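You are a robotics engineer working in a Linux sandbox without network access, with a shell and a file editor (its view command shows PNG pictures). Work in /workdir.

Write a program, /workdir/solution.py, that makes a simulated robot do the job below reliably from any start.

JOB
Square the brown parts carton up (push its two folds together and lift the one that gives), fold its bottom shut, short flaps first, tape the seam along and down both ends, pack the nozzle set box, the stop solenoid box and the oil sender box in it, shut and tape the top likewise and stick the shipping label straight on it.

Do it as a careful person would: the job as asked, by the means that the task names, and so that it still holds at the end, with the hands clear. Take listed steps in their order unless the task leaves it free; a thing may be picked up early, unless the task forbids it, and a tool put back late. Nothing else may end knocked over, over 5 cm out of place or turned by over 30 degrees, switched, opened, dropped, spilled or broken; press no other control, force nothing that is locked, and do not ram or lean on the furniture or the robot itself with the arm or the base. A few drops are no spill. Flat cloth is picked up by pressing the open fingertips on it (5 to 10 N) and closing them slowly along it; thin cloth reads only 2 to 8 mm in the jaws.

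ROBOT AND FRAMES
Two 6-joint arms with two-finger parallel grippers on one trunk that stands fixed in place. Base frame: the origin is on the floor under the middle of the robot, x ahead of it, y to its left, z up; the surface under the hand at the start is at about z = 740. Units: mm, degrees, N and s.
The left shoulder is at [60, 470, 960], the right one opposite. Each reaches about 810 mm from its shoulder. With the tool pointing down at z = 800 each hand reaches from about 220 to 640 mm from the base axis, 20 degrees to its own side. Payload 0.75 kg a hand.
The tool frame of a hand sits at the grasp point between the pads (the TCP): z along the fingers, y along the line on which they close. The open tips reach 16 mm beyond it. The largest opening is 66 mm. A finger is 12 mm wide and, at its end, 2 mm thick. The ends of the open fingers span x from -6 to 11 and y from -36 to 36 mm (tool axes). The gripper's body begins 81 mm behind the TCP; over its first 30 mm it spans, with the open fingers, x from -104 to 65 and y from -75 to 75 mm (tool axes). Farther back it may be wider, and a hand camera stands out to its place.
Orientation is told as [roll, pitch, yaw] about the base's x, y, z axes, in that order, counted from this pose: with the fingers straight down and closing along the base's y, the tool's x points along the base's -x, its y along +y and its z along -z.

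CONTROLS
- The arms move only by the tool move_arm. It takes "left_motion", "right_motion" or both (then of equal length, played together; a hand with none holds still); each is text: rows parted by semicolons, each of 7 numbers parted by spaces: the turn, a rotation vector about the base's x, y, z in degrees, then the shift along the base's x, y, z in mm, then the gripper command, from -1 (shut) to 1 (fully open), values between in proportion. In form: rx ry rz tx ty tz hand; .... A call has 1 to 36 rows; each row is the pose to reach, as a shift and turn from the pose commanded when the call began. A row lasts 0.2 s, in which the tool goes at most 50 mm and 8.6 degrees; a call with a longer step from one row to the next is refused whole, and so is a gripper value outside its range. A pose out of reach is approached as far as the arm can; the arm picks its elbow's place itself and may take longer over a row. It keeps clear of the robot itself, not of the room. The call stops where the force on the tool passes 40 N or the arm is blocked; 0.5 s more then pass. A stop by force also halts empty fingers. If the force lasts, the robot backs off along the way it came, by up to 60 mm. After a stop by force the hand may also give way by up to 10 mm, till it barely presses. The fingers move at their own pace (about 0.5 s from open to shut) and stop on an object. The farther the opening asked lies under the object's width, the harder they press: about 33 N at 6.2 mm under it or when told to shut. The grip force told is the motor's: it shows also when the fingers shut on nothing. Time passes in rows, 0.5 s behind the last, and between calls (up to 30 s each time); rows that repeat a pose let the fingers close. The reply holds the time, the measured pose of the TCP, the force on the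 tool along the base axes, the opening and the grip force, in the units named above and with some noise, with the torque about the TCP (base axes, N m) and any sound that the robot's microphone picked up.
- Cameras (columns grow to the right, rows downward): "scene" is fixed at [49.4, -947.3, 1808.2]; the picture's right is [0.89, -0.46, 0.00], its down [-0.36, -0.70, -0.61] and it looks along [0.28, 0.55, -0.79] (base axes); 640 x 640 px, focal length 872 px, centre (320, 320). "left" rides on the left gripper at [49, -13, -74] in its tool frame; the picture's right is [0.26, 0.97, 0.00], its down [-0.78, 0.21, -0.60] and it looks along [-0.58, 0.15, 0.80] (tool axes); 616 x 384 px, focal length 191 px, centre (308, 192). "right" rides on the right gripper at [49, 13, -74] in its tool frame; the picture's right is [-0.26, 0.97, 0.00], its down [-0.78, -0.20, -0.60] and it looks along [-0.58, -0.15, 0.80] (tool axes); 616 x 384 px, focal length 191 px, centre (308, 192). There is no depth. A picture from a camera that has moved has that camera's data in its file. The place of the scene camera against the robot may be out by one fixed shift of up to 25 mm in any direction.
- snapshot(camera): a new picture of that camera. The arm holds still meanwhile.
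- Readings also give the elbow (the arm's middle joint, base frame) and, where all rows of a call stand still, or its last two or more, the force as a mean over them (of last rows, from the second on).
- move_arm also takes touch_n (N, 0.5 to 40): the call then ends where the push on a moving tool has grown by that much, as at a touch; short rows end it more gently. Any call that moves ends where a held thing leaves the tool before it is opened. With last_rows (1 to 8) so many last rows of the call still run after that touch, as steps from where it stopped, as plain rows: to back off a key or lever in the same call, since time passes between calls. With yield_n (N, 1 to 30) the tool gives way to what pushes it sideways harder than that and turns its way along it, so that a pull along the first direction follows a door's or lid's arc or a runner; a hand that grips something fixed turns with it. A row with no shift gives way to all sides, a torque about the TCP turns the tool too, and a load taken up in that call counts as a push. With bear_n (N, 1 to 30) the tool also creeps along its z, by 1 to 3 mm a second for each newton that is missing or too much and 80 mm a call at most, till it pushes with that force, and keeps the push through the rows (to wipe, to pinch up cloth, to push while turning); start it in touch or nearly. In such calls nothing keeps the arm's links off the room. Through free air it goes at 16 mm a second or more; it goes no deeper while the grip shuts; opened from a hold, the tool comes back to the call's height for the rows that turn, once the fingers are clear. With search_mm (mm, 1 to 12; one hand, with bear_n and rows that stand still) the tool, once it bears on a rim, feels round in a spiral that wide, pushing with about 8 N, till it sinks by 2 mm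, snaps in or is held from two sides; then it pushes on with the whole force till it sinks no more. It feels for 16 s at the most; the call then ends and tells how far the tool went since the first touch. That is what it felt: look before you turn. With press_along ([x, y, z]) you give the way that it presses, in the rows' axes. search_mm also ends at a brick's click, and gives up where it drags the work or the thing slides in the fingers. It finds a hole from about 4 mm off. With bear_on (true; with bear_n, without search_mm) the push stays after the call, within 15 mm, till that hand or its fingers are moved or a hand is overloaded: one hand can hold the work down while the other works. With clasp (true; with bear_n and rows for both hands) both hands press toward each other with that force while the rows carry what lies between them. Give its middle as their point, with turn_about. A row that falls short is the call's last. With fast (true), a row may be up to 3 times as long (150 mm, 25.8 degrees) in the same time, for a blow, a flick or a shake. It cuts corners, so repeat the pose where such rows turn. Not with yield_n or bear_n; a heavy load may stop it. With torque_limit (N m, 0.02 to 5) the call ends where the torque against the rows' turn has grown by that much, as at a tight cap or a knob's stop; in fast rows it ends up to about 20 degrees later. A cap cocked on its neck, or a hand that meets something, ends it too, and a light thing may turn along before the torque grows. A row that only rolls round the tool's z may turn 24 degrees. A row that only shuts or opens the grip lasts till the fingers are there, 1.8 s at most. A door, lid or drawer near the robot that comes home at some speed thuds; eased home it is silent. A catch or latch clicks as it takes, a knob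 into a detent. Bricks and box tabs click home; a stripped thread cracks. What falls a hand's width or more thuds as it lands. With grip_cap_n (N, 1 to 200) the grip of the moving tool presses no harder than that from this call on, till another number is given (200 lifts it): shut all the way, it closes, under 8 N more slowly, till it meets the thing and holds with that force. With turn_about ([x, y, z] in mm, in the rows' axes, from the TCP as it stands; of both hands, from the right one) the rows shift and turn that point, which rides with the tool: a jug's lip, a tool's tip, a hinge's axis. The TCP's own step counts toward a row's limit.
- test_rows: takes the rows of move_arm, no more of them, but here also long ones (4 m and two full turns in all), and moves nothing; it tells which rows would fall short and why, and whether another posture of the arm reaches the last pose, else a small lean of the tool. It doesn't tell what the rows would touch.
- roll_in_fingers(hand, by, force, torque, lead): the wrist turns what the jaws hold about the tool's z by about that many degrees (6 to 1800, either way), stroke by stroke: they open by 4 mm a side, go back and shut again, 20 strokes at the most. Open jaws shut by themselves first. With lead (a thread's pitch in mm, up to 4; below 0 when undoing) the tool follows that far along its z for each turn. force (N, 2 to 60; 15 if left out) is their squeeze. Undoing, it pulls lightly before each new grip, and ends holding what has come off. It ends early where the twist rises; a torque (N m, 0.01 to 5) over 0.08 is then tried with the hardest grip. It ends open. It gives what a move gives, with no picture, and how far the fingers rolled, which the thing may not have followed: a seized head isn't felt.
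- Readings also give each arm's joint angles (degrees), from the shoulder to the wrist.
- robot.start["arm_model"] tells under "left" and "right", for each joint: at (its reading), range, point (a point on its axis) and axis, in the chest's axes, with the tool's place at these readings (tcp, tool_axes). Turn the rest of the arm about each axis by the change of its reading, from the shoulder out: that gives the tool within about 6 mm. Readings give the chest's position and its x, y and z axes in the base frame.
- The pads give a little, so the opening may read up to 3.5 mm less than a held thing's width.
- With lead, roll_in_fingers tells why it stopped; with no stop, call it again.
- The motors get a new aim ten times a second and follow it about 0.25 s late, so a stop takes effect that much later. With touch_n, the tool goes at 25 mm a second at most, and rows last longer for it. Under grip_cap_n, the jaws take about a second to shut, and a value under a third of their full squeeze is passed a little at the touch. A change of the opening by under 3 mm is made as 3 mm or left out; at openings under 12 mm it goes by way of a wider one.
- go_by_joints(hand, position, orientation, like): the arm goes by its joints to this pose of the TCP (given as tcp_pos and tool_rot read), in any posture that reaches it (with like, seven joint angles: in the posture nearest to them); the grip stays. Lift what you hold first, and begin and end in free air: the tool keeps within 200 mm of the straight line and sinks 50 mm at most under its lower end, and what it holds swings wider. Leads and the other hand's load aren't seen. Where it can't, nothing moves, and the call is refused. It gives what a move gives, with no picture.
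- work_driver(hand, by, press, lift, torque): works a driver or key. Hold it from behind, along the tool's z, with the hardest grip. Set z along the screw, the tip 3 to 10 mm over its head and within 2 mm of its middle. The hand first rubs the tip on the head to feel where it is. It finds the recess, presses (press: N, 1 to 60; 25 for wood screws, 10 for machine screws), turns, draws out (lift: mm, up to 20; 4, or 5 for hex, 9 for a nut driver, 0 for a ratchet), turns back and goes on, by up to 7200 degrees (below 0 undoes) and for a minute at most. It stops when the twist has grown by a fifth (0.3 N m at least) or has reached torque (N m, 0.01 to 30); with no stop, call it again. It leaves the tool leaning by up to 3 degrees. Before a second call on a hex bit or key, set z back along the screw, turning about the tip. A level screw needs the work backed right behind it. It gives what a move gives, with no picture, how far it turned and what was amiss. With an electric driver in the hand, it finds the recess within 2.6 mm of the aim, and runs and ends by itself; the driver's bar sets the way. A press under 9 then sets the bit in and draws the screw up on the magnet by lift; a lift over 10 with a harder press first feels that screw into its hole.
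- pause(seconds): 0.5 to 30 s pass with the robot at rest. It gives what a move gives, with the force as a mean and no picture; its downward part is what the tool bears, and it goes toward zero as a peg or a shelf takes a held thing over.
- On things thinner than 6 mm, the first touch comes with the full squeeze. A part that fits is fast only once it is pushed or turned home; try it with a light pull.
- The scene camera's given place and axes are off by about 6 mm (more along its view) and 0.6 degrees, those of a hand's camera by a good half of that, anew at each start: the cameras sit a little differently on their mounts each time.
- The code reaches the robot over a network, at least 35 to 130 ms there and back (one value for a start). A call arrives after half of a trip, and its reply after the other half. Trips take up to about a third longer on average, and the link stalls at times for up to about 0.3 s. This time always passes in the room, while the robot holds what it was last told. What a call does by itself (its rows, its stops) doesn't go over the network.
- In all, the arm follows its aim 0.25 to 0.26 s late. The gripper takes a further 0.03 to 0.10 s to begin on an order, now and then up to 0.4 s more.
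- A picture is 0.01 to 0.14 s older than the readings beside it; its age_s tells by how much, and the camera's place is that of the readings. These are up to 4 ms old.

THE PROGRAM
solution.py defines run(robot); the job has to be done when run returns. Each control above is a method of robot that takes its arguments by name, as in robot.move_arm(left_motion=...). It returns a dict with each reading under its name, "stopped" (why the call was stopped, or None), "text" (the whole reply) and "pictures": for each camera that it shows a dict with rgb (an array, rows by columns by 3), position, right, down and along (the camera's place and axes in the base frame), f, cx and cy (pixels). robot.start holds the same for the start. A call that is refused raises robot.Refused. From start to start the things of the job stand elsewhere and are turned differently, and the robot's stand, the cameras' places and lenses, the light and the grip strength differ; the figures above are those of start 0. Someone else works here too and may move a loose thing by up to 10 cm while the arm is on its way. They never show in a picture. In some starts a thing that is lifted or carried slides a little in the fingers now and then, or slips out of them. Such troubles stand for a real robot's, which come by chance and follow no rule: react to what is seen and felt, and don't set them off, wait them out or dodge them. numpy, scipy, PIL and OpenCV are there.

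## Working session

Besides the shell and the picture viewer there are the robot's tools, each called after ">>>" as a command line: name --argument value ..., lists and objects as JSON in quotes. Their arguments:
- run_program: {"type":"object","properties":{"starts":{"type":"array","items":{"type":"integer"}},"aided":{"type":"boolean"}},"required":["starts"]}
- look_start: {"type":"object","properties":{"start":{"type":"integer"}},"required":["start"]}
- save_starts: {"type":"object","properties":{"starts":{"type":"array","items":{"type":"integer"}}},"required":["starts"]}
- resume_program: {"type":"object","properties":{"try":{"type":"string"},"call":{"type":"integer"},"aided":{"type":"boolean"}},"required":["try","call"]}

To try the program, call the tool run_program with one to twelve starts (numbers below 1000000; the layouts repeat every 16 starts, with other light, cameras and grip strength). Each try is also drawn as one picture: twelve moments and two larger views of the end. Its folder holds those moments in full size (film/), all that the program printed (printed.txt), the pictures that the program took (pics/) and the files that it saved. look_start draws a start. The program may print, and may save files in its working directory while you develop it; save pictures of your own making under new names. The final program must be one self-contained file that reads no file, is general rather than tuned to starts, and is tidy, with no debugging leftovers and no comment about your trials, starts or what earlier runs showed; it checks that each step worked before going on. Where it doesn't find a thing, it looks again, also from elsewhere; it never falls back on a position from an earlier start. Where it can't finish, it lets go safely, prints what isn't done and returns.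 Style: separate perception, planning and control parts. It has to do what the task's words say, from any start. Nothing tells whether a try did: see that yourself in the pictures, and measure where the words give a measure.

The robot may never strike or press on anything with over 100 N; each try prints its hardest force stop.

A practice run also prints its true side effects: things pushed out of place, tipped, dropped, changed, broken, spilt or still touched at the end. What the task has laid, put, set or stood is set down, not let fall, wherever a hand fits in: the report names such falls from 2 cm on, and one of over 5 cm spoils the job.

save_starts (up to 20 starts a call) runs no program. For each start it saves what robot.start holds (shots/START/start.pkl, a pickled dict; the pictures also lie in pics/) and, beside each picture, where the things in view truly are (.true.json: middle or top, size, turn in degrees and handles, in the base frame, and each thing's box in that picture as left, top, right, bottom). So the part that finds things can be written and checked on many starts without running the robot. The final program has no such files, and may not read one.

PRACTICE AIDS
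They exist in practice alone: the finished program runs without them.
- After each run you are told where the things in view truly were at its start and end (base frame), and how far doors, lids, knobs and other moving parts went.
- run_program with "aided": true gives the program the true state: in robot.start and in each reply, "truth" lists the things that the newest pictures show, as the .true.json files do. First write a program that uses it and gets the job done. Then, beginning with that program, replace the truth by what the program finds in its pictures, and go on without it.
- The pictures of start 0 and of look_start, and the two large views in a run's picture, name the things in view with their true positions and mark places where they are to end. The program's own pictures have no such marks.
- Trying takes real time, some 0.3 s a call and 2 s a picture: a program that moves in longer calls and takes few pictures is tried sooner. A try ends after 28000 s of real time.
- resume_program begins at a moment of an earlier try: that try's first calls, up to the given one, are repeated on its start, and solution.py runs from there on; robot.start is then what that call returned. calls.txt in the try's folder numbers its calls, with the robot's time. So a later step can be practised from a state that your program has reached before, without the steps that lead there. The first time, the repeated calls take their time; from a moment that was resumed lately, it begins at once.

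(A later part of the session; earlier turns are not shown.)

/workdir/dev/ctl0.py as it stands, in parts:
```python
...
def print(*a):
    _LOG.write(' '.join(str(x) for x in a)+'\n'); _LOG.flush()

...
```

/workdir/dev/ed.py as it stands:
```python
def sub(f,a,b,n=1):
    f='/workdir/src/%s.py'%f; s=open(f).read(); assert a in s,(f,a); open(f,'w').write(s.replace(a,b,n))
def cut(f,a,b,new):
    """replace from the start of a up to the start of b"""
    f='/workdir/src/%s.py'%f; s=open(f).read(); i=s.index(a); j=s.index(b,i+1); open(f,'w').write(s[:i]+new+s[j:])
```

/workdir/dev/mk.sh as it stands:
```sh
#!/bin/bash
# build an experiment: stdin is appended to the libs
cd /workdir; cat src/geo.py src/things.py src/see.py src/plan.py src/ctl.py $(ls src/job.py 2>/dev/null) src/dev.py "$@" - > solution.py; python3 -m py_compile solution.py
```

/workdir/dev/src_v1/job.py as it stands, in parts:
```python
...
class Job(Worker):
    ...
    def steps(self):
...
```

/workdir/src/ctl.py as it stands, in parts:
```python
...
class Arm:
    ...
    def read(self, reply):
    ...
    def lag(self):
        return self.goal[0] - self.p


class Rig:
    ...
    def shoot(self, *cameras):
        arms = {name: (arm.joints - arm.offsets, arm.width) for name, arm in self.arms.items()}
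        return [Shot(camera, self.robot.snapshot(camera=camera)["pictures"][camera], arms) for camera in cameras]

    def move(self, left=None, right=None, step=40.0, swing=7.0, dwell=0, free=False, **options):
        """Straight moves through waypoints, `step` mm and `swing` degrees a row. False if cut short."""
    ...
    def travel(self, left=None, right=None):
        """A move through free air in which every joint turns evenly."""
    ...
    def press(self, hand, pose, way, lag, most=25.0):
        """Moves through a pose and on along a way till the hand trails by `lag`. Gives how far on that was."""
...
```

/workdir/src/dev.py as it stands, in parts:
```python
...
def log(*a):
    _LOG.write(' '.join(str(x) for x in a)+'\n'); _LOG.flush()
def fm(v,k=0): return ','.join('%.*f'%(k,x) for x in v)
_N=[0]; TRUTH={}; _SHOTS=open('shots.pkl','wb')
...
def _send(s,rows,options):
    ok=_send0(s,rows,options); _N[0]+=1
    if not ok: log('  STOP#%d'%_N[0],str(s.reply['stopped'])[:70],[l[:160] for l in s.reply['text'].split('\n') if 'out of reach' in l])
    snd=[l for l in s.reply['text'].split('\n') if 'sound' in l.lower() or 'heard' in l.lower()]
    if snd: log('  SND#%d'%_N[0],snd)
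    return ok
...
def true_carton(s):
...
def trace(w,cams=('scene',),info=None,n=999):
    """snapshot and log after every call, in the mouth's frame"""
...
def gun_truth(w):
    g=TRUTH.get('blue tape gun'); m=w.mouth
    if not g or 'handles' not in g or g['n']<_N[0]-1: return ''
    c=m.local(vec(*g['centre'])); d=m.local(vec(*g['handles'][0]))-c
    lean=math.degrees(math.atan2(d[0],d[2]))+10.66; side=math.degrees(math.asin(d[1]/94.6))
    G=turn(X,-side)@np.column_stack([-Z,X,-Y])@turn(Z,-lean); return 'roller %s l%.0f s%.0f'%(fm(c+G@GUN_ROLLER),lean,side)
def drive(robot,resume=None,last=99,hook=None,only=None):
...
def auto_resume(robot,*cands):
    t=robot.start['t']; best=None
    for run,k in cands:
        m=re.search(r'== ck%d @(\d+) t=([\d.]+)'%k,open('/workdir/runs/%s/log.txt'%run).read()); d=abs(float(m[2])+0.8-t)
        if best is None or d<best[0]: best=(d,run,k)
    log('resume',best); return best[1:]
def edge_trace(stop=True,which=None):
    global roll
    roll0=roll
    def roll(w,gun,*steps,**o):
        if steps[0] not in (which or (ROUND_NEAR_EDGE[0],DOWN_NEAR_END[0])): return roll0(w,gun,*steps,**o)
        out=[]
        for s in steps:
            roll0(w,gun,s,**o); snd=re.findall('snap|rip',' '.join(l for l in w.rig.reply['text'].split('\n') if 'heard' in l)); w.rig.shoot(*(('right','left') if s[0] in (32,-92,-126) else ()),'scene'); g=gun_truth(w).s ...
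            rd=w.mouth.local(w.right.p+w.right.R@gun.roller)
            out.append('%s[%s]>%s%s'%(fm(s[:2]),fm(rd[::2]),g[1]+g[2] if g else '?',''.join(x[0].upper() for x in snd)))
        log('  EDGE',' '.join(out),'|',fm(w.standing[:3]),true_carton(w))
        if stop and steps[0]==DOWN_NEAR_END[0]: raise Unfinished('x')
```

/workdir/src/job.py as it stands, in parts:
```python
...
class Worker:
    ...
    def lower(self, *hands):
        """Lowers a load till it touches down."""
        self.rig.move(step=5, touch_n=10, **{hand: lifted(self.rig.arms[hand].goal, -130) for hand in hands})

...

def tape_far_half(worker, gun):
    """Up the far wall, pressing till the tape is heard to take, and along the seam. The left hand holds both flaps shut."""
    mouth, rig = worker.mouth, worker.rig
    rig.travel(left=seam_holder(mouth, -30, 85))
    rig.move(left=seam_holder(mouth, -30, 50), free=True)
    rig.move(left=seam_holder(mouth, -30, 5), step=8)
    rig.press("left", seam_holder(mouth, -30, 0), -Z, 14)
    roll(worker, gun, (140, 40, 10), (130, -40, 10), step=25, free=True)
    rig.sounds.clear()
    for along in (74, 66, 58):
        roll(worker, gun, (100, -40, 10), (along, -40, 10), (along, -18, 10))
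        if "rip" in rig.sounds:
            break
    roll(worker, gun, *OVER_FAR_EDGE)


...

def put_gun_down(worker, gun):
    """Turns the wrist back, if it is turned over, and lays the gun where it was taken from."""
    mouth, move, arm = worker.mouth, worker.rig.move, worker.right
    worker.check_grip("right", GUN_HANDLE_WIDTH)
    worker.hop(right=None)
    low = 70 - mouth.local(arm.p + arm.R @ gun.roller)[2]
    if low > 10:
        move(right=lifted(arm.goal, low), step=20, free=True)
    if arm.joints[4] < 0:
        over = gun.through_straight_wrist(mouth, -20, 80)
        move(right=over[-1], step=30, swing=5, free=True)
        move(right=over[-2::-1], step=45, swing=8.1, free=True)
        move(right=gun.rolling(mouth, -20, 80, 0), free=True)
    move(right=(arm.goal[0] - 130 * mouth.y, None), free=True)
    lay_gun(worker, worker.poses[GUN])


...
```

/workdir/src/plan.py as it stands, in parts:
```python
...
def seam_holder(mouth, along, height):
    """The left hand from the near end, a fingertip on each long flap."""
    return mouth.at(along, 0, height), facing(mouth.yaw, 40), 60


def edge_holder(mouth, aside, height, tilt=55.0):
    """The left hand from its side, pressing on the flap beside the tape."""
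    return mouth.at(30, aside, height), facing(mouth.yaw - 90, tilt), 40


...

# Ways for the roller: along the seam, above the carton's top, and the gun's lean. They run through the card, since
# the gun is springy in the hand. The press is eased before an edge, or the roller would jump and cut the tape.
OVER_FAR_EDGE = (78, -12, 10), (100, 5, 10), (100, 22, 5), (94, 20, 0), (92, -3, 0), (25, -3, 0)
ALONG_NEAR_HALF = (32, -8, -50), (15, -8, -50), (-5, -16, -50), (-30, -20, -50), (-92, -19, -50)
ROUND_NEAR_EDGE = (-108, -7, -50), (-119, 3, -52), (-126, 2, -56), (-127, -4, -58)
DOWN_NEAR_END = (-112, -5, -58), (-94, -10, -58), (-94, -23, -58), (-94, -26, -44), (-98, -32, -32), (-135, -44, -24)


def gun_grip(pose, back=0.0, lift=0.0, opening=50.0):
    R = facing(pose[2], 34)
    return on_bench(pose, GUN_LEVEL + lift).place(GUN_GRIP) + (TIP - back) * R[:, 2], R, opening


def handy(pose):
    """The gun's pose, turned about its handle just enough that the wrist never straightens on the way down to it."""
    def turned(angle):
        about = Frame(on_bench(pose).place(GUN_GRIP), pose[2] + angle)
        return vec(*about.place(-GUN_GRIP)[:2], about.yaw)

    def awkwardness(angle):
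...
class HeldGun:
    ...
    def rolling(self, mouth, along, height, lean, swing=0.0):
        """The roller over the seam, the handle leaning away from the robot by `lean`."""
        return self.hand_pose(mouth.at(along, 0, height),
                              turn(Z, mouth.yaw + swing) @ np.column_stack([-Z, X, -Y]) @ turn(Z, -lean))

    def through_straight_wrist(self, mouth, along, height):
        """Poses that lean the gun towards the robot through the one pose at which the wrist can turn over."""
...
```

>>> resume_program --try "111_start30" --call 189 --aided true

```text
start 30: the program ran to its end; ended at 428 s after 72 calls; force stops 0; side effects: pk carton back bottom is still touched; pk carton front bottom is still touched; pk gun is still touched; picture: runs/129_start30/film.png
truly, at the start (base frame, mm): brown parts carton middle [485.0, -197.0, 742.0], turned -71.0 degrees; nozzle set box middle [360.0, -23.0, 756.0], turned -163.0 degrees; brown parts carton inside top [443.0, -212.0, 813.0], turned -71.0 degrees; stop solenoid box middle [532.0, 26.0, 762.0], turned -20.0 degrees; oil sender box middle [333.0, 110.0, 760.0], turned -141.0 degrees; shipping label middle [432.0, 165.0, 815.0], turned -108.0 degrees; brown parts carton left bottom flap middle [397.0, -196.0, 748.0], turned to 0.0 degrees (shut 90.0, open 0.0); brown parts carton front bottom flap middle [404.0, -226.0, 742.0], turned to 0.0 degrees (shut 90.0, open 0.0); label feeder middle [463.0, 155.0, 777.0], turned -108.0 degrees; brown parts carton back bottom flap middle [450.0, -358.0, 751.0], turned to 0.0 degrees (shut 90.0, open 0.0); brown parts carton left wall middle [475.0, -169.0, 748.0], turned to 2.0 degrees (shut 90.0, open 0.0);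 brown parts carton right bottom flap middle [464.0, -385.0, 744.0], turned to -0.0 degrees (shut 90.0, open 0.0); brown parts carton back wall middle [532.0, -329.0, 751.0], turned to 178.0 degrees (shut 90.0, open 0.0); brown parts carton right wall middle [542.0, -358.0, 744.0], turned to 2.0 degrees (shut 90.0, open 0.0); brown parts carton left top flap middle [553.0, -141.0, 748.0], turned to 0.0 degrees (shut 90.0, open 0.0); brown parts carton front top flap middle [567.0, -169.0, 742.0], turned to 0.0 degrees (shut 90.0, open 0.0)
truly, at the end (base frame, mm): brown parts carton inside top [362.0, -68.0, 906.0], turned 159.0 degrees; stop solenoid box middle [548.0, 267.0, 762.0], turned 0.0 degrees; shipping label middle [432.0, 165.0, 815.0], turned -108.0 degrees; brown parts carton right bottom flap middle [298.0, -44.0, 902.0], turned to 99.6 degrees (shut 90.0, open 0.0); brown parts carton back bottom flap middle [345.0, -100.0, 912.0], turned to 90.8 degrees (shut 90.0, open 0.0); brown parts carton front bottom flap middle [375.0, -34.0, 912.0], turned to 90.8 degrees (shut 90.0, open 0.0); blue tape gun middle [430.0, -94.0, 1068.0], turned 42.0 degrees; brown parts carton right wall middle [265.0, -30.0, 861.0], turned to 88.4 degrees (shut 90.0, open 0.0); brown parts carton back wall middle [332.0, -134.0, 861.0], turned to 91.6 degrees (shut 90.0, open 0.0); brown parts carton left bottom flap middle [423.0, -91.0, 902.0], turned to 99.5 degrees (shut 90.0, open 0.0); brown parts carton left wall middle [455.0, -104.0, 861.0], turned to 88.4 degrees (shut 90.0, open 0.0); brown parts carton right top flap middle [265.0, -30.0, 779.0], turned to 0.0 degrees (shut 90.0, open 0.0); brown parts carton back top flap middle [333.0, -133.0, 775.0],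 turned to 1.0 degrees (shut 90.0, open 0.0); brown parts carton left top flap middle [455.0, -104.0, 779.0], turned to 0.0 degrees (shut 90.0, open 0.0); label feeder middle [463.0, 155.0, 777.0], turned -108.0 degrees; leaflet middle [743.0, -190.0, 873.0], turned -80.0 degrees
truly, parts that move: brown parts carton left bottom flap turns from 90 (shut) to 0 (open) degrees: 0 at the start, 0 to 99.5 on the way, 99.5 at the end; brown parts carton front bottom flap turns from 90 (shut) to 0 (open) degrees: 0 at the start, 0 to 90.8 on the way, 90.8 at the end; brown parts carton back bottom flap turns from 90 (shut) to 0 (open) degrees: 0 at the start, 0 to 90.8 on the way, 90.8 at the end; brown parts carton left wall turns from 90 (shut) to 0 (open) degrees: 2 at the start, 2 to 88.9 on the way, 88.4 at the end; brown parts carton right bottom flap turns from 90 (shut) to 0 (open) degrees: -0 at the start, -0 to 99.6 on the way, 99.6 at the end; brown parts carton back wall turns from 90 (shut) to 0 (open) degrees: 178 at the start, 91.1 to 178 on the way, 91.6 at the end; brown parts carton right wall turns from 90 (shut) to 0 (open) degrees: 2 at the start, 2 to 88.9 on the way, 88.4 at the end; brown parts carton left top flap turns from 90 (shut) to 0 (open) degrees: 0 at the start, 0 to 0 on the way, 0 at the end
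```

```bash
cd /workdir; cat runs/129_start30/log.txt | cut -c1-330; ls runs/128_start30 runs/128_start30/film; cat runs/128_start30/calls.txt | sed -n '215,232p' | cut -c1-160
```

```text
== ck5 @189 t=337.8 tape_seam
#193 locate tape 469,-550,18 err -0,2,1
#197 glance tape right 469,-550,17 err -0,2,-0
  STOP#203 stopped in row 8 (right hand): the held thing left the tool; the comma []
  MISHAP#204 the right hand doesn't hold what it should < take_gun:2151 check_grip:1695
  MISHAP#204 the right hand doesn't hold what it should < lay_gun:1882 check_grip:1695
#213 sees_standing 360,-65,-22,105,90,74,49 true 360,-66,-22 b49 f49 l100 r100 w89
#217 locate tape 456,-571,19 err -1,3,0
#221 glance tape right 457,-571,19 err -0,3,-0
#238 find_held_gun -1,4,4,-0,2,0 
#242 press l lag14 depth14 F16
  SND#246 ['heard: rip']
  SND#248 ['heard: rip']
  EDGE 100,-40[112,-39]>114,-2,-39l7 74,-40[93,-38]>116,-3,-44l-1R 74,-18[92,-20]>115,-3,-26l-1R | 360,-65,-22 true  b90 f91 l100 w88
  SND#258 ['heard: rip']
  SND#260 ['heard: rip, rip']
  EDGE 78,-12[92,-10]>115,-2,-17l-1 100,5[106,11]>105,2,8l8 100,22[101,22]>101,3,20l4 94,20[95,21]>96,4,18l-1 92,-3[93,13]>92,8,12l-1R 25,-3[29,12]>28,6,11l-1RR | 360,-65,-22 true 360,-67,-21 b91 f91 l100 r100 w88
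UNFINISHED x
runs/128_start30:
calls.txt
ck5.pkl
film
film.png
log.txt
pics
printed.txt
shots.pkl
solution.py

runs/128_start30/film:
00_337s.png
01_341s.png
02_364s.png
03_392s.png
04_412s.png
05_415s.png
06_423s.png
07_428s.png
08_431s.png
09_434s.png
10_440s.png
11_441s.png
215 373.1 s move_arm
216 373.9 s move_arm
217 375.7 s move_arm
218 377.6 s move_arm
219 379.8 s move_arm
220 384.0 s move_arm
221 391.8 s move_arm
222 392.8 s move_arm
223 394.8 s move_arm
224 399.0 s move_arm
225 402.4 s move_arm
226 405.5 s move_arm
227 407.4 s move_arm
228 409.7 s move_arm
229 409.8 s snapshot
230 409.9 s snapshot
231 410.0 s snapshot
232 411.6 s move_arm
```

View /workdir/runs/128_start30/film.png

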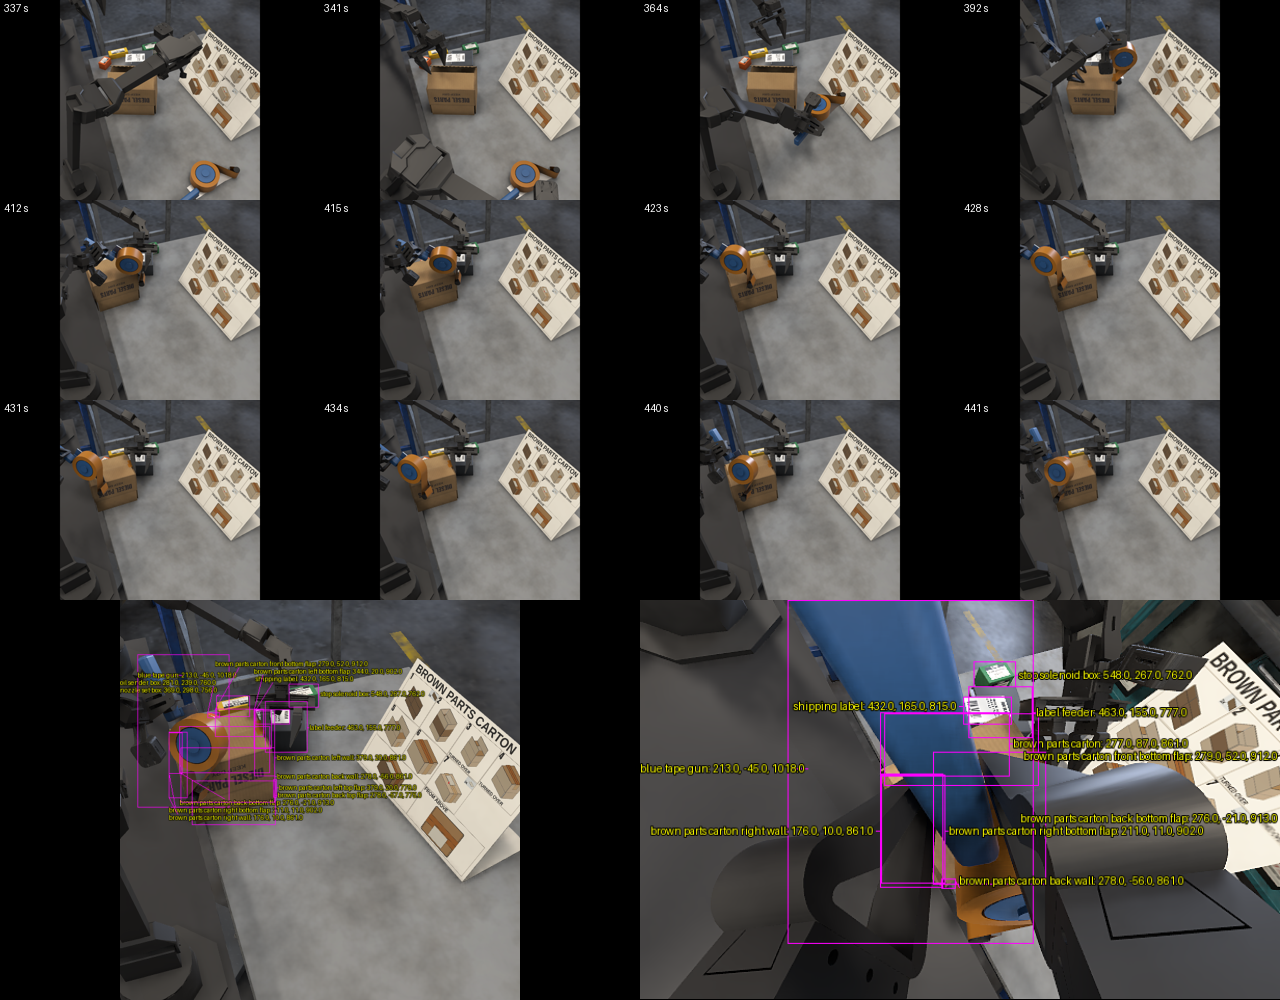

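```bash
cd /workdir; python3 -c "
from PIL import Image
a=[Image.open('runs/128_start30/film/'+n) for n in ('03_392s.png','04_412s.png')]
print(a[0].size)
W=Image.new('RGB',(1200,600))
for i,im in enumerate(a): W.paste(im.crop((0,60,400,460)).resize((600,600)),(600*i,0))
W.save('/tmp/m.png')"
dev/mk.sh <<'EOF'
def run(robot):
    global tape_near_half
    t0=tape_near_half
    def tape_near_half(w,gun):
        trace(w,('scene',),lambda w:gun_truth(w)+' '+true_carton(w),9); t0(w,gun)
    drive(robot,resume=('111_start30',5),last=5)
EOF
```

```text
(640, 400)
```

View /tmp/m.png

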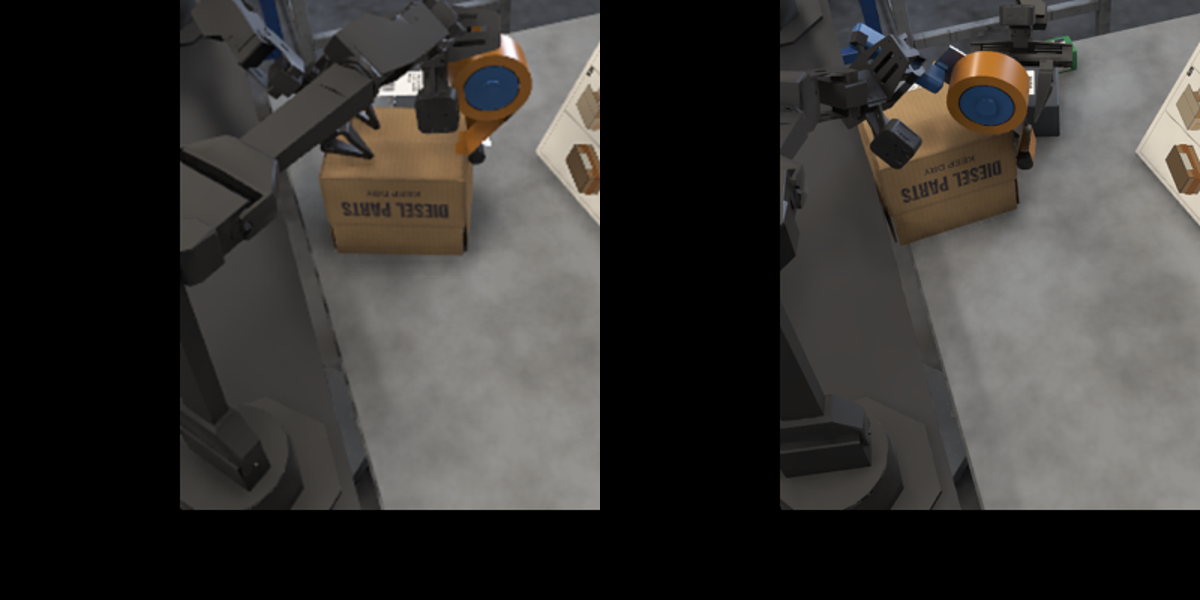

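```bash
cd /workdir; python3 - <<'EOF'
exec(open('/workdir/dev/ed.py').read())
cut('plan','# Ways for the roller','def gun_grip','''# Ways for the roller: along the seam, above the carton's top, and the gun's lean. They run through the card, since
# the gun is springy in the hand. The press is eased before an edge, or the roller would jump and cut the tape.
ALONG_NEAR_HALF = (32, -8, -50), (15, -8, -50), (-5, -16, -50), (-30, -20, -50), (-92, -19, -50)
ROUND_NEAR_EDGE = (-108, -7, -50), (-119, 3, -52), (-126, 2, -56)
NEAR_WALL, NEAR_LEAN = -117, -58


def over_far_edge(berth):
    """Off the far wall and down on to the top, passing the edge wider by `berth`."""
    top, landing = 22 + berth / 2, 92 - berth / 2
    return (100 + berth, 5, 10), (100 + berth, top, 5), (landing + 2, top - 2, 0), (landing, -3, 0), (landing - 27, -3, 0)


def cutting_way(along, height):
    """From the end of the strip: the gun tilts on to its blade and leaves the wall."""
    return (along, height - 3, -44), (along - 4, height - 9, -32), (along - 41, height - 21, -24)


''')
cut('job','def tape_far_half','def put_gun_down','''def tape_far_end(worker, gun):
    """Up the far wall, pressing till the tape is heard to run. The left hand holds both flaps shut."""
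    mouth, rig = worker.mouth, worker.rig
    rig.travel(left=seam_holder(mouth, -30, 85))
    rig.move(left=seam_holder(mouth, -30, 50), free=True)
    rig.move(left=seam_holder(mouth, -30, 5), step=8)
    rig.press("left", seam_holder(mouth, -30, 0), -Z, 14)
    roll(worker, gun, (140, 40, 10), (130, -40, 10), step=25, free=True)
    rig.sounds.clear()
    for along in (74, 66, 58):
        roll(worker, gun, (100, -40, 10), (along, -40, 10), (along, -18, 10), (78, -12, 10))
        if rig.sounds[-1:] == ["rip"]:
            break
    rig.sounds.clear()


def tape_far_half(worker, gun):
    """A hand that trails shows the roller to be caught behind the edge."""
    for berth in (0, 16, 30):
        roll(worker, gun, *over_far_edge(berth))
        if worker.right.lag() @ worker.mouth.x > -11:
            break
    roll(worker, gun, (25, -3, 0))


def tape_near_half(worker, gun):
    """The left hand makes way and presses beside the tape; the gun leans over and goes on along the seam."""
    mouth, rig = worker.mouth, worker.rig
    rig.move(left=[seam_holder(mouth, -35, 15), seam_holder(mouth, -70, 70)], step=15, free=True)
    rig.move(left=[edge_holder(mouth, 150, 70), edge_holder(mouth, 100, 50), edge_holder(mouth, 45, 30)], free=True)
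    rig.press("left", edge_holder(mouth, 45, 0), -Z, 14)
    over = gun.through_straight_wrist(mouth, 25, 25)
    rig.move(right=[gun.rolling(mouth, 25, 25, 0), over[0]], step=20, swing=5, free=True)
    rig.move(right=over[1:], step=45, swing=8.1, free=True)
    roll(worker, gun, (32, 22, -55), step=20, free=True)
    roll(worker, gun, *ALONG_NEAR_HALF)


def tape_near_end(worker, gun):
    """Feels for the near wall, rolls down it and cuts the tape. A roller that is caught under the flaps starts again lower."""
    mouth, rig = worker.mouth, worker.rig
    way = ROUND_NEAR_EDGE
    for height in (-8, -20):
        roll(worker, gun, *way, (NEAR_WALL - 10, height, NEAR_LEAN), step=3)
        along = NEAR_WALL + rig.press("right", gun.rolling(mouth, NEAR_WALL, height, NEAR_LEAN), mouth.x, 12, 35)
        roll(worker, gun, (along, height - 15, NEAR_LEAN), step=4)
        if worker.right.lag() @ Z > -6:
            break
        way = (along, height, NEAR_LEAN), (NEAR_WALL - 10, height + 4, NEAR_LEAN)
    roll(worker, gun, *cutting_way(along, height - 15), step=4, swing=3)
    roll(worker, gun, (-145, 70, -30), step=20, free=True)
    rig.move(left=edge_holder(mouth, 75, 60), step=20, free=True)


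''')
sub('job','''            tape_far_half(worker, gun)
            tape_near_half(worker, gun)
            put_gun_down(worker, gun)
''','''            for stretch in (tape_far_end, tape_far_half, tape_near_half, tape_near_end, put_gun_down):
                stretch(worker, gun)
''')
s=open('src/dev.py').read()
i=s.index('def edge_trace')
s=s[:i]+'''def edge_trace(pics=True):
    """after each roll or press of the gun: lag, true roller, sounds"""
    global roll
    roll0=roll
    def roll(w,gun,*steps,**o):
        n=len(w.rig.sounds); roll0(w,gun,*steps,**o)
        if o.get('free'): return
        if pics: w.rig.shoot('scene')
        g=gun_truth(w).split()
        log('  ROLL %s lag %s > %s %s'%(fm(steps[-1][:2]),fm((w.right.lag()@w.mouth.R)[::2]),g[1]+g[2] if g else '',''.join(x[0].upper() for x in w.rig.sounds[n:])))
'''
s=s.replace("""    if snd: log('  SND#%d'%_N[0],snd)""","""    if snd: log('  SND#%d'%_N[0],' '.join(snd).replace('heard: ',''))""")
open('src/dev.py','w').write(s)
EOF
grep -n "SND" dev/sum.py | head; dev/mk.sh <<'EOF'
def run(robot):
    edge_trace()
    drive(robot,resume=auto_resume(robot,('122_start45',5),('122_start37',5),('122_start35',14),('111_start30',5),('122_start45',14)),last=5 if robot.start['t']<600 else 14)
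EOF
grep -h "== ck\(5\|14\) " runs/122_start{45,37,35}/log.txt runs/111_start30/log.txt
```

```text
17:        if brief and l.startswith('SND') and not re.search('thud|crack',l): continue
22:        if l.startswith('SND') and set(re.findall('[a-z]+',l))=={'rip'} and out[-1].startswith('SND'): continue
== ck5 @155 t=231.7 tape_seam
== ck14 @647 t=1093.2 tape_seam
== ck5 @174 t=272.4 tape_seam
== ck5 @115 t=177.0 tape_seam
== ck14 @391 t=648.0 tape_seam
== ck5 @189 t=336.8 tape_seam
== ck14 @415 t=797.5 tape_seam
```

>>> resume_program --try "122_start45" --call 155 --aided true

```text
start 45: the program ran to its end; ended at 369 s after 82 calls; force stops 0; side effects: none; picture: runs/130_start45/film.png
truly, at the start (base frame, mm): brown parts carton middle [337.0, -33.0, 742.0], turned -20.0 degrees; nozzle set box middle [323.0, 403.0, 756.0], turned 137.0 degrees; brown parts carton inside top [322.0, -75.0, 813.0], turned -20.0 degrees; stop solenoid box middle [543.0, 161.0, 762.0], turned -83.0 degrees; oil sender box middle [401.0, 122.0, 760.0], turned 15.0 degrees; shipping label middle [382.0, 253.0, 815.0], turned -98.0 degrees; label feeder middle [414.0, 249.0, 777.0], turned -98.0 degrees; brown parts carton left bottom flap middle [281.0, -100.0, 748.0], turned to 0.0 degrees (shut 90.0, open 0.0); brown parts carton front bottom flap middle [307.0, -114.0, 742.0], turned to 0.0 degrees (shut 90.0, open 0.0); brown parts carton left wall middle [309.0, -23.0, 748.0], turned to 2.0 degrees (shut 90.0, open 0.0); brown parts carton back bottom flap middle [439.0, -163.0, 751.0], turned to 0.0 degrees (shut 90.0, open 0.0); brown parts carton back wall middle [469.0, -82.0, 751.0], turned to 178.0 degrees (shut 90.0, open 0.0); brown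 parts carton left top flap middle [338.0, 55.0, 748.0], turned to 0.0 degrees (shut 90.0, open 0.0); brown parts carton front top flap middle [367.0, 48.0, 742.0], turned to 0.0 degrees (shut 90.0, open 0.0); brown parts carton back top flap middle [499.0, -1.0, 751.0], turned to 0.0 degrees (shut 90.0, open 0.0); blue tape gun middle [431.0, -341.0, 769.0], turned -10.0 degrees
truly, at the end (base frame, mm): brown parts carton middle [380.0, -5.0, 861.0], turned 159.0 degrees; nozzle set box middle [323.0, 403.0, 756.0], turned 137.0 degrees; brown parts carton inside top [354.0, -72.0, 906.0], turned 159.0 degrees; stop solenoid box middle [543.0, 161.0, 762.0], turned -83.0 degrees; oil sender box middle [556.0, 255.0, 760.0], turned -1.0 degrees; shipping label middle [382.0, 253.0, 815.0], turned -98.0 degrees; brown parts carton left bottom flap middle [416.0, -96.0, 903.0], turned to 99.0 degrees (shut 90.0, open 0.0); brown parts carton left wall middle [448.0, -109.0, 861.0], turned to 90.0 degrees (shut 90.0, open 0.0); brown parts carton back bottom flap middle [340.0, -105.0, 912.0], turned to 90.7 degrees (shut 90.0, open 0.0); brown parts carton back wall middle [327.0, -139.0, 861.0], turned to 90.0 degrees (shut 90.0, open 0.0); brown parts carton front bottom flap middle [367.0, -38.0, 912.0], turned to 91.0 degrees (shut 90.0, open 0.0); brown parts carton left top flap middle [448.0, -109.0, 779.0], turned to 0.2 degrees (shut 90.0, open 0.0); brown parts carton right bottom flap middle [292.0, -47.0, 903.0], turned to 99.0 degrees (shut 90.0, open 0.0); brown parts carton back top flap middle [328.0, -138.0, 775.0], turned to 0.9 degrees (shut 90.0, open 0.0); brown parts carton right wall middle [259.0, -34.0, 861.0], turned to 90.0 degrees (shut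 90.0, open 0.0); brown parts carton front top flap middle [380.0, -6.0, 775.0], turned to 1.3 degrees (shut 90.0, open 0.0)
truly, parts that move: brown parts carton left bottom flap turns from 90 (shut) to 0 (open) degrees: 0 at the start, 0 to 99 on the way, 99 at the end; brown parts carton front bottom flap turns from 90 (shut) to 0 (open) degrees: 0 at the start, 0 to 91 on the way, 91 at the end; brown parts carton left wall turns from 90 (shut) to 0 (open) degrees: 2 at the start, 2 to 90.3 on the way, 90 at the end; brown parts carton back bottom flap turns from 90 (shut) to 0 (open) degrees: 0 at the start, 0 to 91 on the way, 90.7 at the end; brown parts carton back wall turns from 90 (shut) to 0 (open) degrees: 178 at the start, 89.7 to 178 on the way, 90 at the end; brown parts carton left top flap turns from 90 (shut) to 0 (open) degrees: 0 at the start, 0 to 0.3 on the way, 0.2 at the end; brown parts carton front top flap turns from 90 (shut) to 0 (open) degrees: 0 at the start, 0 to 1.3 on the way, 1.3 at the end; brown parts carton back top flap turns from 90 (shut) to 0 (open) degrees: 0 at the start, -0.2 to 1.5 on the way, 0.9 at the end
```

>>> resume_program --try "122_start37" --call 174 --aided true

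```text
start 37: the program ran to its end; ended at 417 s after 81 calls; force stops 0; side effects: none; picture: runs/131_start37/film.png
truly, at the start (base frame, mm): brown parts carton middle [382.0, -45.0, 742.0], turned -88.0 degrees; nozzle set box middle [345.0, 104.0, 756.0], turned -179.0 degrees; brown parts carton inside top [338.0, -47.0, 813.0], turned -88.0 degrees; stop solenoid box middle [615.0, 76.0, 762.0], turned -102.0 degrees; oil sender box middle [303.0, 340.0, 760.0], turned 41.0 degrees; shipping label middle [485.0, 244.0, 815.0], turned -80.0 degrees; brown parts carton back bottom flap middle [301.0, -188.0, 751.0], turned to 0.0 degrees (shut 90.0, open 0.0); brown parts carton back wall middle [388.0, -185.0, 751.0], turned to 178.0 degrees (shut 90.0, open 0.0); brown parts carton front bottom flap middle [296.0, -48.0, 742.0], turned to 0.0 degrees (shut 90.0, open 0.0); brown parts carton left bottom flap middle [299.0, -18.0, 748.0], turned to 0.0 degrees (shut 90.0, open 0.0); brown parts carton left wall middle [381.0, -15.0, 748.0], turned to 2.0 degrees (shut 90.0, open 0.0); brown parts carton back top flap middle [474.0, -182.0, 751.0], turned to 0.0 degrees (shut 90.0, open 0.0); label feeder middle [517.0, 250.0, 777.0], turned -80.0 degrees; brown parts carton front top flap middle [469.0, -42.0, 742.0], turned to 0.0 degrees (shut 90.0, open 0.0); brown parts carton left top flap middle [464.0, -12.0, 748.0], turned to 0.0 degrees (shut 90.0, open 0.0); blue tape gun middle [450.0, -396.0, 769.0], turned -1.0 degrees
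truly, at the end (base frame, mm): brown parts carton middle [388.0, 4.0, 861.0], turned 156.0 degrees; nozzle set box middle [337.0, 238.0, 756.0], turned -180.0 degrees; brown parts carton inside top [359.0, -62.0, 906.0], turned 156.0 degrees; stop solenoid box middle [546.0, 117.0, 762.0], turned -91.0 degrees; oil sender box middle [303.0, 340.0, 760.0], turned 41.0 degrees; shipping label middle [485.0, 244.0, 815.0], turned -80.0 degrees; brown parts carton left bottom flap middle [418.0, -86.0, 904.0], turned to 96.6 degrees (shut 90.0, open 0.0); brown parts carton left wall middle [449.0, -102.0, 861.0], turned to 87.5 degrees (shut 90.0, open 0.0); brown parts carton back bottom flap middle [339.0, -92.0, 912.0], turned to 90.3 degrees (shut 90.0, open 0.0); brown parts carton back wall middle [324.0, -125.0, 861.0], turned to 92.5 degrees (shut 90.0, open 0.0); brown parts carton front bottom flap middle [374.0, -29.0, 912.0], turned to 90.5 degrees (shut 90.0, open 0.0); brown parts carton left top flap middle [449.0, -102.0, 779.0], turned to 0.0 degrees (shut 90.0, open 0.0); brown parts carton right bottom flap middle [295.0, -35.0, 904.0], turned to 97.4 degrees (shut 90.0, open 0.0); brown parts carton back top flap middle [325.0, -125.0, 775.0], turned to 0.7 degrees (shut 90.0, open 0.0); brown parts carton right wall middle [263.0, -19.0, 861.0], turned to 87.5 degrees (shut 90.0, open 0.0); blue tape gun middle [466.0, -394.0, 769.0], turned -5.0 degrees
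truly, parts that move: brown parts carton back bottom flap turns from 90 (shut) to 0 (open) degrees: 0 at the start, 0 to 90.6 on the way, 90.3 at the end; brown parts carton back wall turns from 90 (shut) to 0 (open) degrees: 178 at the start, 91.6 to 178 on the way, 92.5 at the end; brown parts carton front bottom flap turns from 90 (shut) to 0 (open) degrees: 0 at the start, 0 to 90.5 on the way, 90.5 at the end; brown parts carton left bottom flap turns from 90 (shut) to 0 (open) degrees: 0 at the start, 0 to 96.6 on the way, 96.6 at the end; brown parts carton left wall turns from 90 (shut) to 0 (open) degrees: 2 at the start, 2 to 88.4 on the way, 87.5 at the end; brown parts carton back top flap turns from 90 (shut) to 0 (open) degrees: 0 at the start, 0 to 1.7 on the way, 0.7 at the end; brown parts carton front top flap turns from 90 (shut) to 0 (open) degrees: 0 at the start, -0.6 to 1 on the way, 0.6 at the end; brown parts carton left top flap turns from 90 (shut) to 0 (open) degrees: 0 at the start, 0 to 0 on the way, 0 at the end
```

```bash
cd /workdir; for r in 130_start45 131_start37; do grep -v "SND.* rip\(, rip\)*$" runs/$r/log.txt | cut -c1-160 | tail -n +5; done
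```

```text
#179 find_held_gun -1,2,4,0,2,0 
#183 press l lag14 depth14 F14
  ROLL 78,-12 lag -6,-1 > 115,-13,-20l-1 R
  ROLL 65,-3 lag 2,-17 > 67,-4,11l-2 R
  ROLL 25,-3 lag -1,-17 > 29,-2,11l-2 RR
#193 press l lag14 depth14 F15
  ROLL -92,-19 lag -3,-9 > -67,-9,8l-60 RRRRR
  ROLL -127,-8 lag -1,1 > -125,-13,-13l-58 R
#207 press r lag12 depth37 F11
  ROLL -80,-23 lag 7,-1 > -121,-20,-58l-44 
  SND#210 snap
  ROLL -121,-44 lag -2,1 > -149,-14,-57l-15 S
#232 sees_standing 355,-63,-21,105,90,88,103 true 354,-72,-22 b91 f91 l99 r99 w90
#237 is_taped True 
== ck6 @237 t=368.7 tip_over
#199 find_held_gun -2,1,3,-0,2,-1 
#203 press l lag14 depth14 F17
  ROLL 78,-12 lag -7,-3 > 115,-5,-16l-0 R
  ROLL 65,-3 lag -1,-15 > 65,9,11l-1 RR
  ROLL 25,-3 lag -1,-15 > 26,9,12l-1 R
#213 press l lag14 depth14 F15
  ROLL -92,-19 lag -2,-9 > -71,2,10l-59 RRRR
  ROLL -127,-8 lag 0,2 > -137,-7,-20l-54 
#225 press r lag12 depth38 F8
  ROLL -79,-23 lag 5,-0 > -118,-9,-54l-44 R
  SND#228 snap
  ROLL -120,-44 lag -0,2 > -153,-6,-53l-14 S
#250 sees_standing 356,-60,-24,104,89,120,90 true 356,-60,-26 b90 f90 l97 r97 w88
#255 is_taped True 
== ck6 @255 t=416.2 tip_over
```

>>> resume_program --try "122_start35" --call 391 --aided true

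```text
start 35: the program ran to its end; ended at 1329 s after 427 calls; force stops 0; side effects: none; picture: runs/132_start35/film.png
truly, at the start (base frame, mm): brown parts carton middle [437.0, -37.0, 742.0], turned -67.0 degrees; nozzle set box middle [332.0, 293.0, 756.0], turned 116.0 degrees; brown parts carton inside top [396.0, -55.0, 813.0], turned -67.0 degrees; stop solenoid box middle [436.0, 280.0, 762.0], turned -118.0 degrees; oil sender box middle [577.0, 84.0, 760.0], turned 177.0 degrees; shipping label middle [570.0, 246.0, 815.0], turned -113.0 degrees; brown parts carton left bottom flap middle [349.0, -43.0, 748.0], turned to 0.0 degrees (shut 90.0, open 0.0); brown parts carton front bottom flap middle [357.0, -72.0, 742.0], turned to 0.0 degrees (shut 90.0, open 0.0); brown parts carton back bottom flap middle [413.0, -200.0, 751.0], turned to 0.0 degrees (shut 90.0, open 0.0); brown parts carton left wall middle [425.0, -10.0, 748.0], turned to 2.0 degrees (shut 90.0, open 0.0); brown parts carton back wall middle [492.0, -166.0, 751.0], turned to 178.0 degrees (shut 90.0, open 0.0); brown parts carton left top flap middle [500.0, 23.0, 748.0], turned to 0.0 degrees (shut 90.0, open 0.0); brown parts carton front top flap middle [516.0, -3.0, 742.0], turned to 0.0 degrees (shut 90.0, open 0.0); brown parts carton back top flap middle [571.0, -131.0, 751.0], turned to 0.0 degrees (shut 90.0, open 0.0); blue tape gun middle [439.0, -383.0, 769.0], turned -1.0 degrees; label feeder middle [601.0, 233.0, 777.0], turned -113.0 degrees
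truly, at the end (base frame, mm): brown parts carton middle [395.0, -7.0, 792.0], turned -20.0 degrees; shipping label middle [570.0, 246.0, 815.0], turned -113.0 degrees; brown parts carton left top flap middle [312.0, -51.0, 839.0], turned to 90.0 degrees (shut 90.0, open 0.0); brown parts carton left wall middle [278.0, -41.0, 792.0], turned to 87.6 degrees (shut 90.0, open 0.0); brown parts carton right top flap middle [435.0, -99.0, 839.0], turned to 90.0 degrees (shut 90.0, open 0.0); brown parts carton right wall middle [469.0, -110.0, 792.0], turned to 87.6 degrees (shut 90.0, open 0.0); blue tape gun middle [493.0, -374.0, 769.0], turned -8.0 degrees; brown parts carton front top flap middle [383.0, -40.0, 843.0], turned to 90.3 degrees (shut 90.0, open 0.0); brown parts carton back top flap middle [364.0, -110.0, 843.0], turned to 90.0 degrees (shut 90.0, open 0.0); brown parts carton back wall middle [352.0, -144.0, 792.0], turned to 92.4 degrees (shut 90.0, open 0.0); leaflet middle [799.0, -112.0, 873.0], turned -94.0 degrees
truly, parts that move: brown parts carton left bottom flap turns from 90 (shut) to 0 (open) degrees: 0 at the start, 0 to 0 on the way, 0 at the end; brown parts carton front bottom flap turns from 90 (shut) to 0 (open) degrees: 0 at the start, 0 to 90 on the way, 90 at the end; brown parts carton back bottom flap turns from 90 (shut) to 0 (open) degrees: 0 at the start, 0 to 90 on the way, 90 at the end; brown parts carton left wall turns from 90 (shut) to 0 (open) degrees: 2 at the start, 2 to 87.6 on the way, 87.6 at the end; brown parts carton back wall turns from 90 (shut) to 0 (open) degrees: 178 at the start, 92.4 to 178 on the way, 92.4 at the end; brown parts carton left top flap turns from 90 (shut) to 0 (open) degrees: 0 at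 the start, 0 to 90 on the way, 90 at the end; brown parts carton front top flap turns from 90 (shut) to 0 (open) degrees: 0 at the start, 0 to 90.4 on the way, 90.3 at the end; brown parts carton back top flap turns from 90 (shut) to 0 (open) degrees: 0 at the start, 0 to 90.3 on the way, 90 at the end
```

```bash
cd /workdir; for r in 132_start35; do cut -c1-160 runs/$r/log.txt | tail -n +5; done
```

```text
#415 find_held_gun 3,-3,5,-1,3,-2 
#419 press l lag14 depth14 F20
  SND#421 rip, snap, rip, snap, rip
  ROLL 78,-12 lag -10,3 > 120,-4,-26l1 RSRSR
  SND#423 rip, rip
  ROLL 65,-3 lag -2,-17 > 61,-3,12l3 RR
  SND#425 rip
  ROLL 25,-3 lag -2,-18 > 20,-1,13l4 R
#429 press l lag14 depth14 F15
  SND#433 rip, rip, rip, rip
  ROLL -92,-19 lag -2,-12 > -57,-7,11l-60 RRRR
  ROLL -127,-8 lag 0,-2 > -122,-19,-14l-56 
#441 press r lag12 depth24 F9
  ROLL -93,-23 lag 10,-2 > -113,-21,-42l-49 
  SND#444 snap
  ROLL -134,-44 lag -0,5 > -140,-19,-58l-19 S
#465 sees_standing 361,-70,-18,84,85,118,111 true 368,-66,-17 b90 f90 l90 r90 w87
#476 is_taped False 
#481 locate tape 452,-383,-5 err -7,-1,1
#485 glance tape right 452,-384,-7 err -7,-2,-1
#502 find_held_gun 2,-3,7,-1,3,-2 
#506 press l lag14 depth14 F18
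  SND#508 rip, snap, rip, snap, rip
  ROLL 78,-12 lag -10,0 > 121,1,-24l1 RSRSR
  SND#510 rip, rip
  ROLL 65,-3 lag -2,-18 > 63,1,12l3 RR
  SND#512 rip
  ROLL 25,-3 lag -2,-18 > 22,0,12l3 R
#516 press l lag14 depth14 F18
  SND#520 rip, rip, rip, rip, rip
  ROLL -92,-19 lag -2,-11 > -59,-6,9l-59 RRRRR
  SND#522 rip
  ROLL -127,-8 lag 0,-1 > -122,-18,-13l-56 R
#527 press r lag12 depth21 F10
  ROLL -96,-23 lag 9,-1 > -111,-18,-38l-51 
  SND#530 snap
  ROLL -137,-44 lag -1,5 > -142,-18,-57l-19 S
#551 sees_standing 362,-72,-19,83,85,89,104 true 370,-70,-17 b90 f90 l90 r90 w87
#562 is_taped False 
#567 locate tape 461,-381,-6 err -7,-1,1
#571 glance tape right 462,-382,-7 err -6,-2,-0
#587 find_held_gun 6,-2,6,-0,-2,-1 
#591 press l lag14 depth14 F18
  SND#593 rip, snap, rip, snap, rip
  ROLL 78,-12 lag -9,2 > 121,2,-27l0 RSRSR
  SND#595 rip, rip
  ROLL 65,-3 lag -2,-18 > 62,1,12l3 RR
  SND#597 rip
  ROLL 25,-3 lag -3,-19 > 25,0,11l2 R
#601 press l lag14 depth14 F16
  STOP#603 None ["right hand out of reach, approached as far as the arm can: row 3 (row 3: the arm can't take that pose from this posture; short by 20.0 mm and 
  SND#605 rip, rip, rip, rip, rip
  ROLL -92,-19 lag -2,-11 > -59,-5,10l-60 RRRRR
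  SND#608 rip
  ROLL -127,-8 lag 1,-3 > -120,-14,-10l-57 R
#613 press r lag12 depth19 F10
  ROLL -98,-23 lag 10,-2 > -109,-13,-36l-53 
  SND#616 snap
  ROLL -139,-44 lag -1,5 > -139,-18,-57l-21 S
#637 sees_standing 364,-75,-19,84,85,118,86 true 370,-72,-17 b90 f90 l90 r90 w88
#648 is_taped False 
#653 locate tape 469,-376,-5 err -7,-1,2
#657 glance tape right 469,-377,-7 err -7,-2,0
#674 find_held_gun 1,-2,6,-1,2,-2 
#678 press l lag14 depth14 F18
  SND#680 rip, snap, rip, snap, rip
  ROLL 78,-12 lag -9,3 > 121,-1,-26l1 RSRSR
  SND#682 rip, rip
  ROLL 65,-3 lag -2,-19 > 61,1,13l3 RR
  SND#684 rip
  ROLL 25,-3 lag -3,-19 > 23,2,12l2 R
#688 press l lag14 depth14 F16
  SND#692 rip, rip, rip, rip, rip
  ROLL -92,-19 lag -3,-11 > -58,-3,9l-59 RRRRR
  SND#694 rip
  ROLL -127,-8 lag -1,-1 > -121,-18,-13l-56 R
#699 press r lag12 depth23 F10
  ROLL -94,-23 lag 9,-1 > -112,-22,-41l-50 
  SND#702 snap
  ROLL -135,-44 lag -0,4 > -138,-20,-57l-21 S
#723 sees_standing 365,-76,-19,104,85,132,129 true 372,-74,-18 b90 f90 l90 r90 w88
#734 is_taped False 
#739 locate tape 480,-374,354 err -6,-0,1
#743 glance tape right 480,-376,353 err -6,-2,-0
#756 find_held_gun 0,-3,4,-0,2,-2 
#760 press l lag14 depth14 F18
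  SND#762 rip, snap, rip, snap, rip
  ROLL 78,-12 lag -9,2 > 119,0,-25l1 RSRSR
  SND#764 rip, rip
  ROLL 65,-3 lag -2,-17 > 59,-2,12l4 RR
  SND#766 rip
  ROLL 25,-3 lag -2,-17 > 20,-4,13l4 R
#770 press l lag14 depth14 F16
  SND#771 rip
  SND#774 rip, rip, rip, rip, rip
  ROLL -92,-19 lag -2,-11 > -58,-7,11l-60 RRRRR
  SND#776 rip
  ROLL -127,-8 lag 0,-1 > -122,-17,-14l-56 R
#783 press r lag12 depth26 F9
  ROLL -91,-23 lag 9,-1 > -113,-24,-42l-49 
  SND#786 snap
  ROLL -132,-44 lag -0,5 > -140,-18,-57l-19 S
#807 sees_standing 367,-78,-19,84,84,89,85 true 374,-76,-17 b90 f90 l90 r90 w88
#818 is_taped False 
UNFINISHED the tape doesn't cover the seam and both ends
```

```bash
cd /workdir; cat dev/tapepics.py; grep -n "def tape_is_whole" -B32 -A28 src/see.py; python3 dev/sum.py 122 35 -k 14-14 | grep -v "locate\|glance" | cut -c1-150 | head -30
```

```text
"""python3 dev/tapepics.py RUN_startN [ckrun] : near and far ends at each is_taped"""
exec(open('/workdir/dev/vis.py').read())
import re
ims=[]
for run in sys.argv[1:]:
    S=load(run); po=None
    for l in open(f'/workdir/runs/{run}/log.txt'):
        m=re.match(r'== ck(\d+)',l)
        if m: k=int(m[1])
        m=re.match(r'#(\d+) sees_standing (\S+)',l)
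        if m and m[2]!='NOT': po=vec(*map(float,m[2].split(',')))[:3]; a=int(m[1])
        m=re.match(r'#(\d+) is_taped (\w+)',l)
        if not m: continue
        w=ck(run,k); mo=on_bench(po,w.top); sh=[s for s in S if a<s.n<=int(m[1]) and s.camera!='scene']
        for cam,x in (('left',-100),('right',100)):
            s=[s for s in sh if s.camera==cam][-1]; c=w.eyes.picture(s).project(mo.at(x,0,-20)[None])[0].astype(int)
            im=np.pad(s.data['rgb'][:,:,::-1],((100,100),(100,100),(0,0)))[c[1]+45:c[1]+155,c[0]+40:c[0]+160]
            im=cv2.resize(np.clip(im*1.3,0,255).astype(np.uint8),None,fx=1.7,fy=1.7,interpolation=cv2.INTER_CUBIC)
            ims.append(cv2.putText(im,run.split('start')[1]+' '+m[2][0],(2,14),0,0.5,(255,0,0),2))
tile(ims,min(8,len(ims)))
359-
360-def find_standing_carton(pictures, top, guesses):
361-    """Its place, its heading and the angles of the four upper flaps."""
362-    model = standing_carton(top)
363-    start = search(model, guesses, (25, 25, 12, 15, 15, 15, 15), pictures)
364-    return sure(Fit(model, start, (15, 15, 8, 12, 12, 12, 12), pictures))
365-
366-
367-def find_tipped_carton(pictures, guess):
368-    return sure(Fit(tipped_carton, search(tipped_carton, [guess], (25, 25, 12), pictures), (15, 15, 8), pictures))
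369-
370-
371-def find_held_gun(pictures):
372-    """How far the gun is off its usual seat. The pictures are relative to the hand."""
373-    fit = Fit(held_gun_model, np.zeros(6), (5, 5, 5, 2, 5, 3), pictures, (16, 12, 8, 5, 4, 3, 3))
374-    return sure(fit, 0.45, 9)
375-
376-
377-def find_held_label(pictures, place, level, tilt):
378-    """It may have swivelled in the fingers."""
379-    pinch = Frame((*place[:2], 0), place[2]).place(LABEL_GRIP)
380-    guesses = [(*Frame(pinch, place[2] + d).place(-LABEL_GRIP)[:2], place[2] + d, 18) for d in (0, 15, -15, 30, -30)]
381-    found = sure(best_fit(held_label_model(level, tilt), guesses, (10, 10, 8, 8), pictures), 0.5)
382-    return None if found is None else found[:3]
383-
384-
385-def find_stuck_label(pictures, place, top):
386-    sheet = rectangle("white", top, (-LABEL_HALF_LENGTH, LABEL_HALF_LENGTH), (-LABEL_HALF_WIDTH, LABEL_HALF_WIDTH), 10)
387-    pose, score = scan(pictures, sheet, place[2] + np.arange(-40, 41, 10), around(place, 120))
388-    return sure(Fit(label_model(top), pose, (10, 10, 8), pictures), 0.45) if score > 0.35 else None
389-
390-
391:def tape_is_whole(pictures, mouth):
392-    """Whether the seam, and a stretch down each end, is redder than the bare card beside it."""
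393-    def redder(picture, middle, normal):
394-        points = mouth.place(middle + np.outer((-7, 0, 7, -60, -52, -44, 44, 52, 60), Y))
395-        if unit(mouth.local(picture.position) - middle) @ normal < 0.2 or not picture.shows(points).all():
396-            return False
397-        red = chroma(picture.sample(picture.rgb, picture.project(points)))[:, 0]
398-        return red[:3].min() - np.median(red[3:]) > 0.06
399-
400-    spots = [(x * X, Z) for x in range(-90, 91, 15)]
401-    spots += [(vec(side * (HALF_LENGTH + HALF_CARD), 0, -depth), side * X) for side in (1, -1) for depth in (14, 22, 30)]
402-    return all(any(redder(picture, *spot) for picture in pictures) for spot in spots)
403-
404-
405-def shows_through(pictures, mouth, colour):
406-    """Whether a colour is seen through the carton's open top, more vivid than card in the shade ever is."""
407-    def area(picture):
408-        low, high = COLOURS[colour][0]
409-        vivid = (picture.hue > low + 6) & (picture.hue < high - 3) & (picture.saturation > 0.5) & (picture.hidden == 0)
410-        return picture.sample(vivid.astype(np.float32), picture.project(opening)).sum() * CELL ** 2
411-
412-    opening = mouth.place(level_grid((8 - HALF_LENGTH, HALF_LENGTH - 8), (8 - HALF_WIDTH, HALF_WIDTH - 8), 0))
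413-    return max(map(area, pictures)) > 80
414-
415-
416-FINDERS = {CARTON: find_flat_carton, GUN: find_gun, LABEL: find_label,
417-           **{name: functools.partial(find_box, name) for name in BOXES}}
418-MODELS = {CARTON: flat_carton, GUN: gun_model, LABEL: label_model(LABEL_LEVEL),
419-          **{name: box_model(name) for name in BOXES}}
--- 35 ck14 @391 t=648.0 tape_seam 
```

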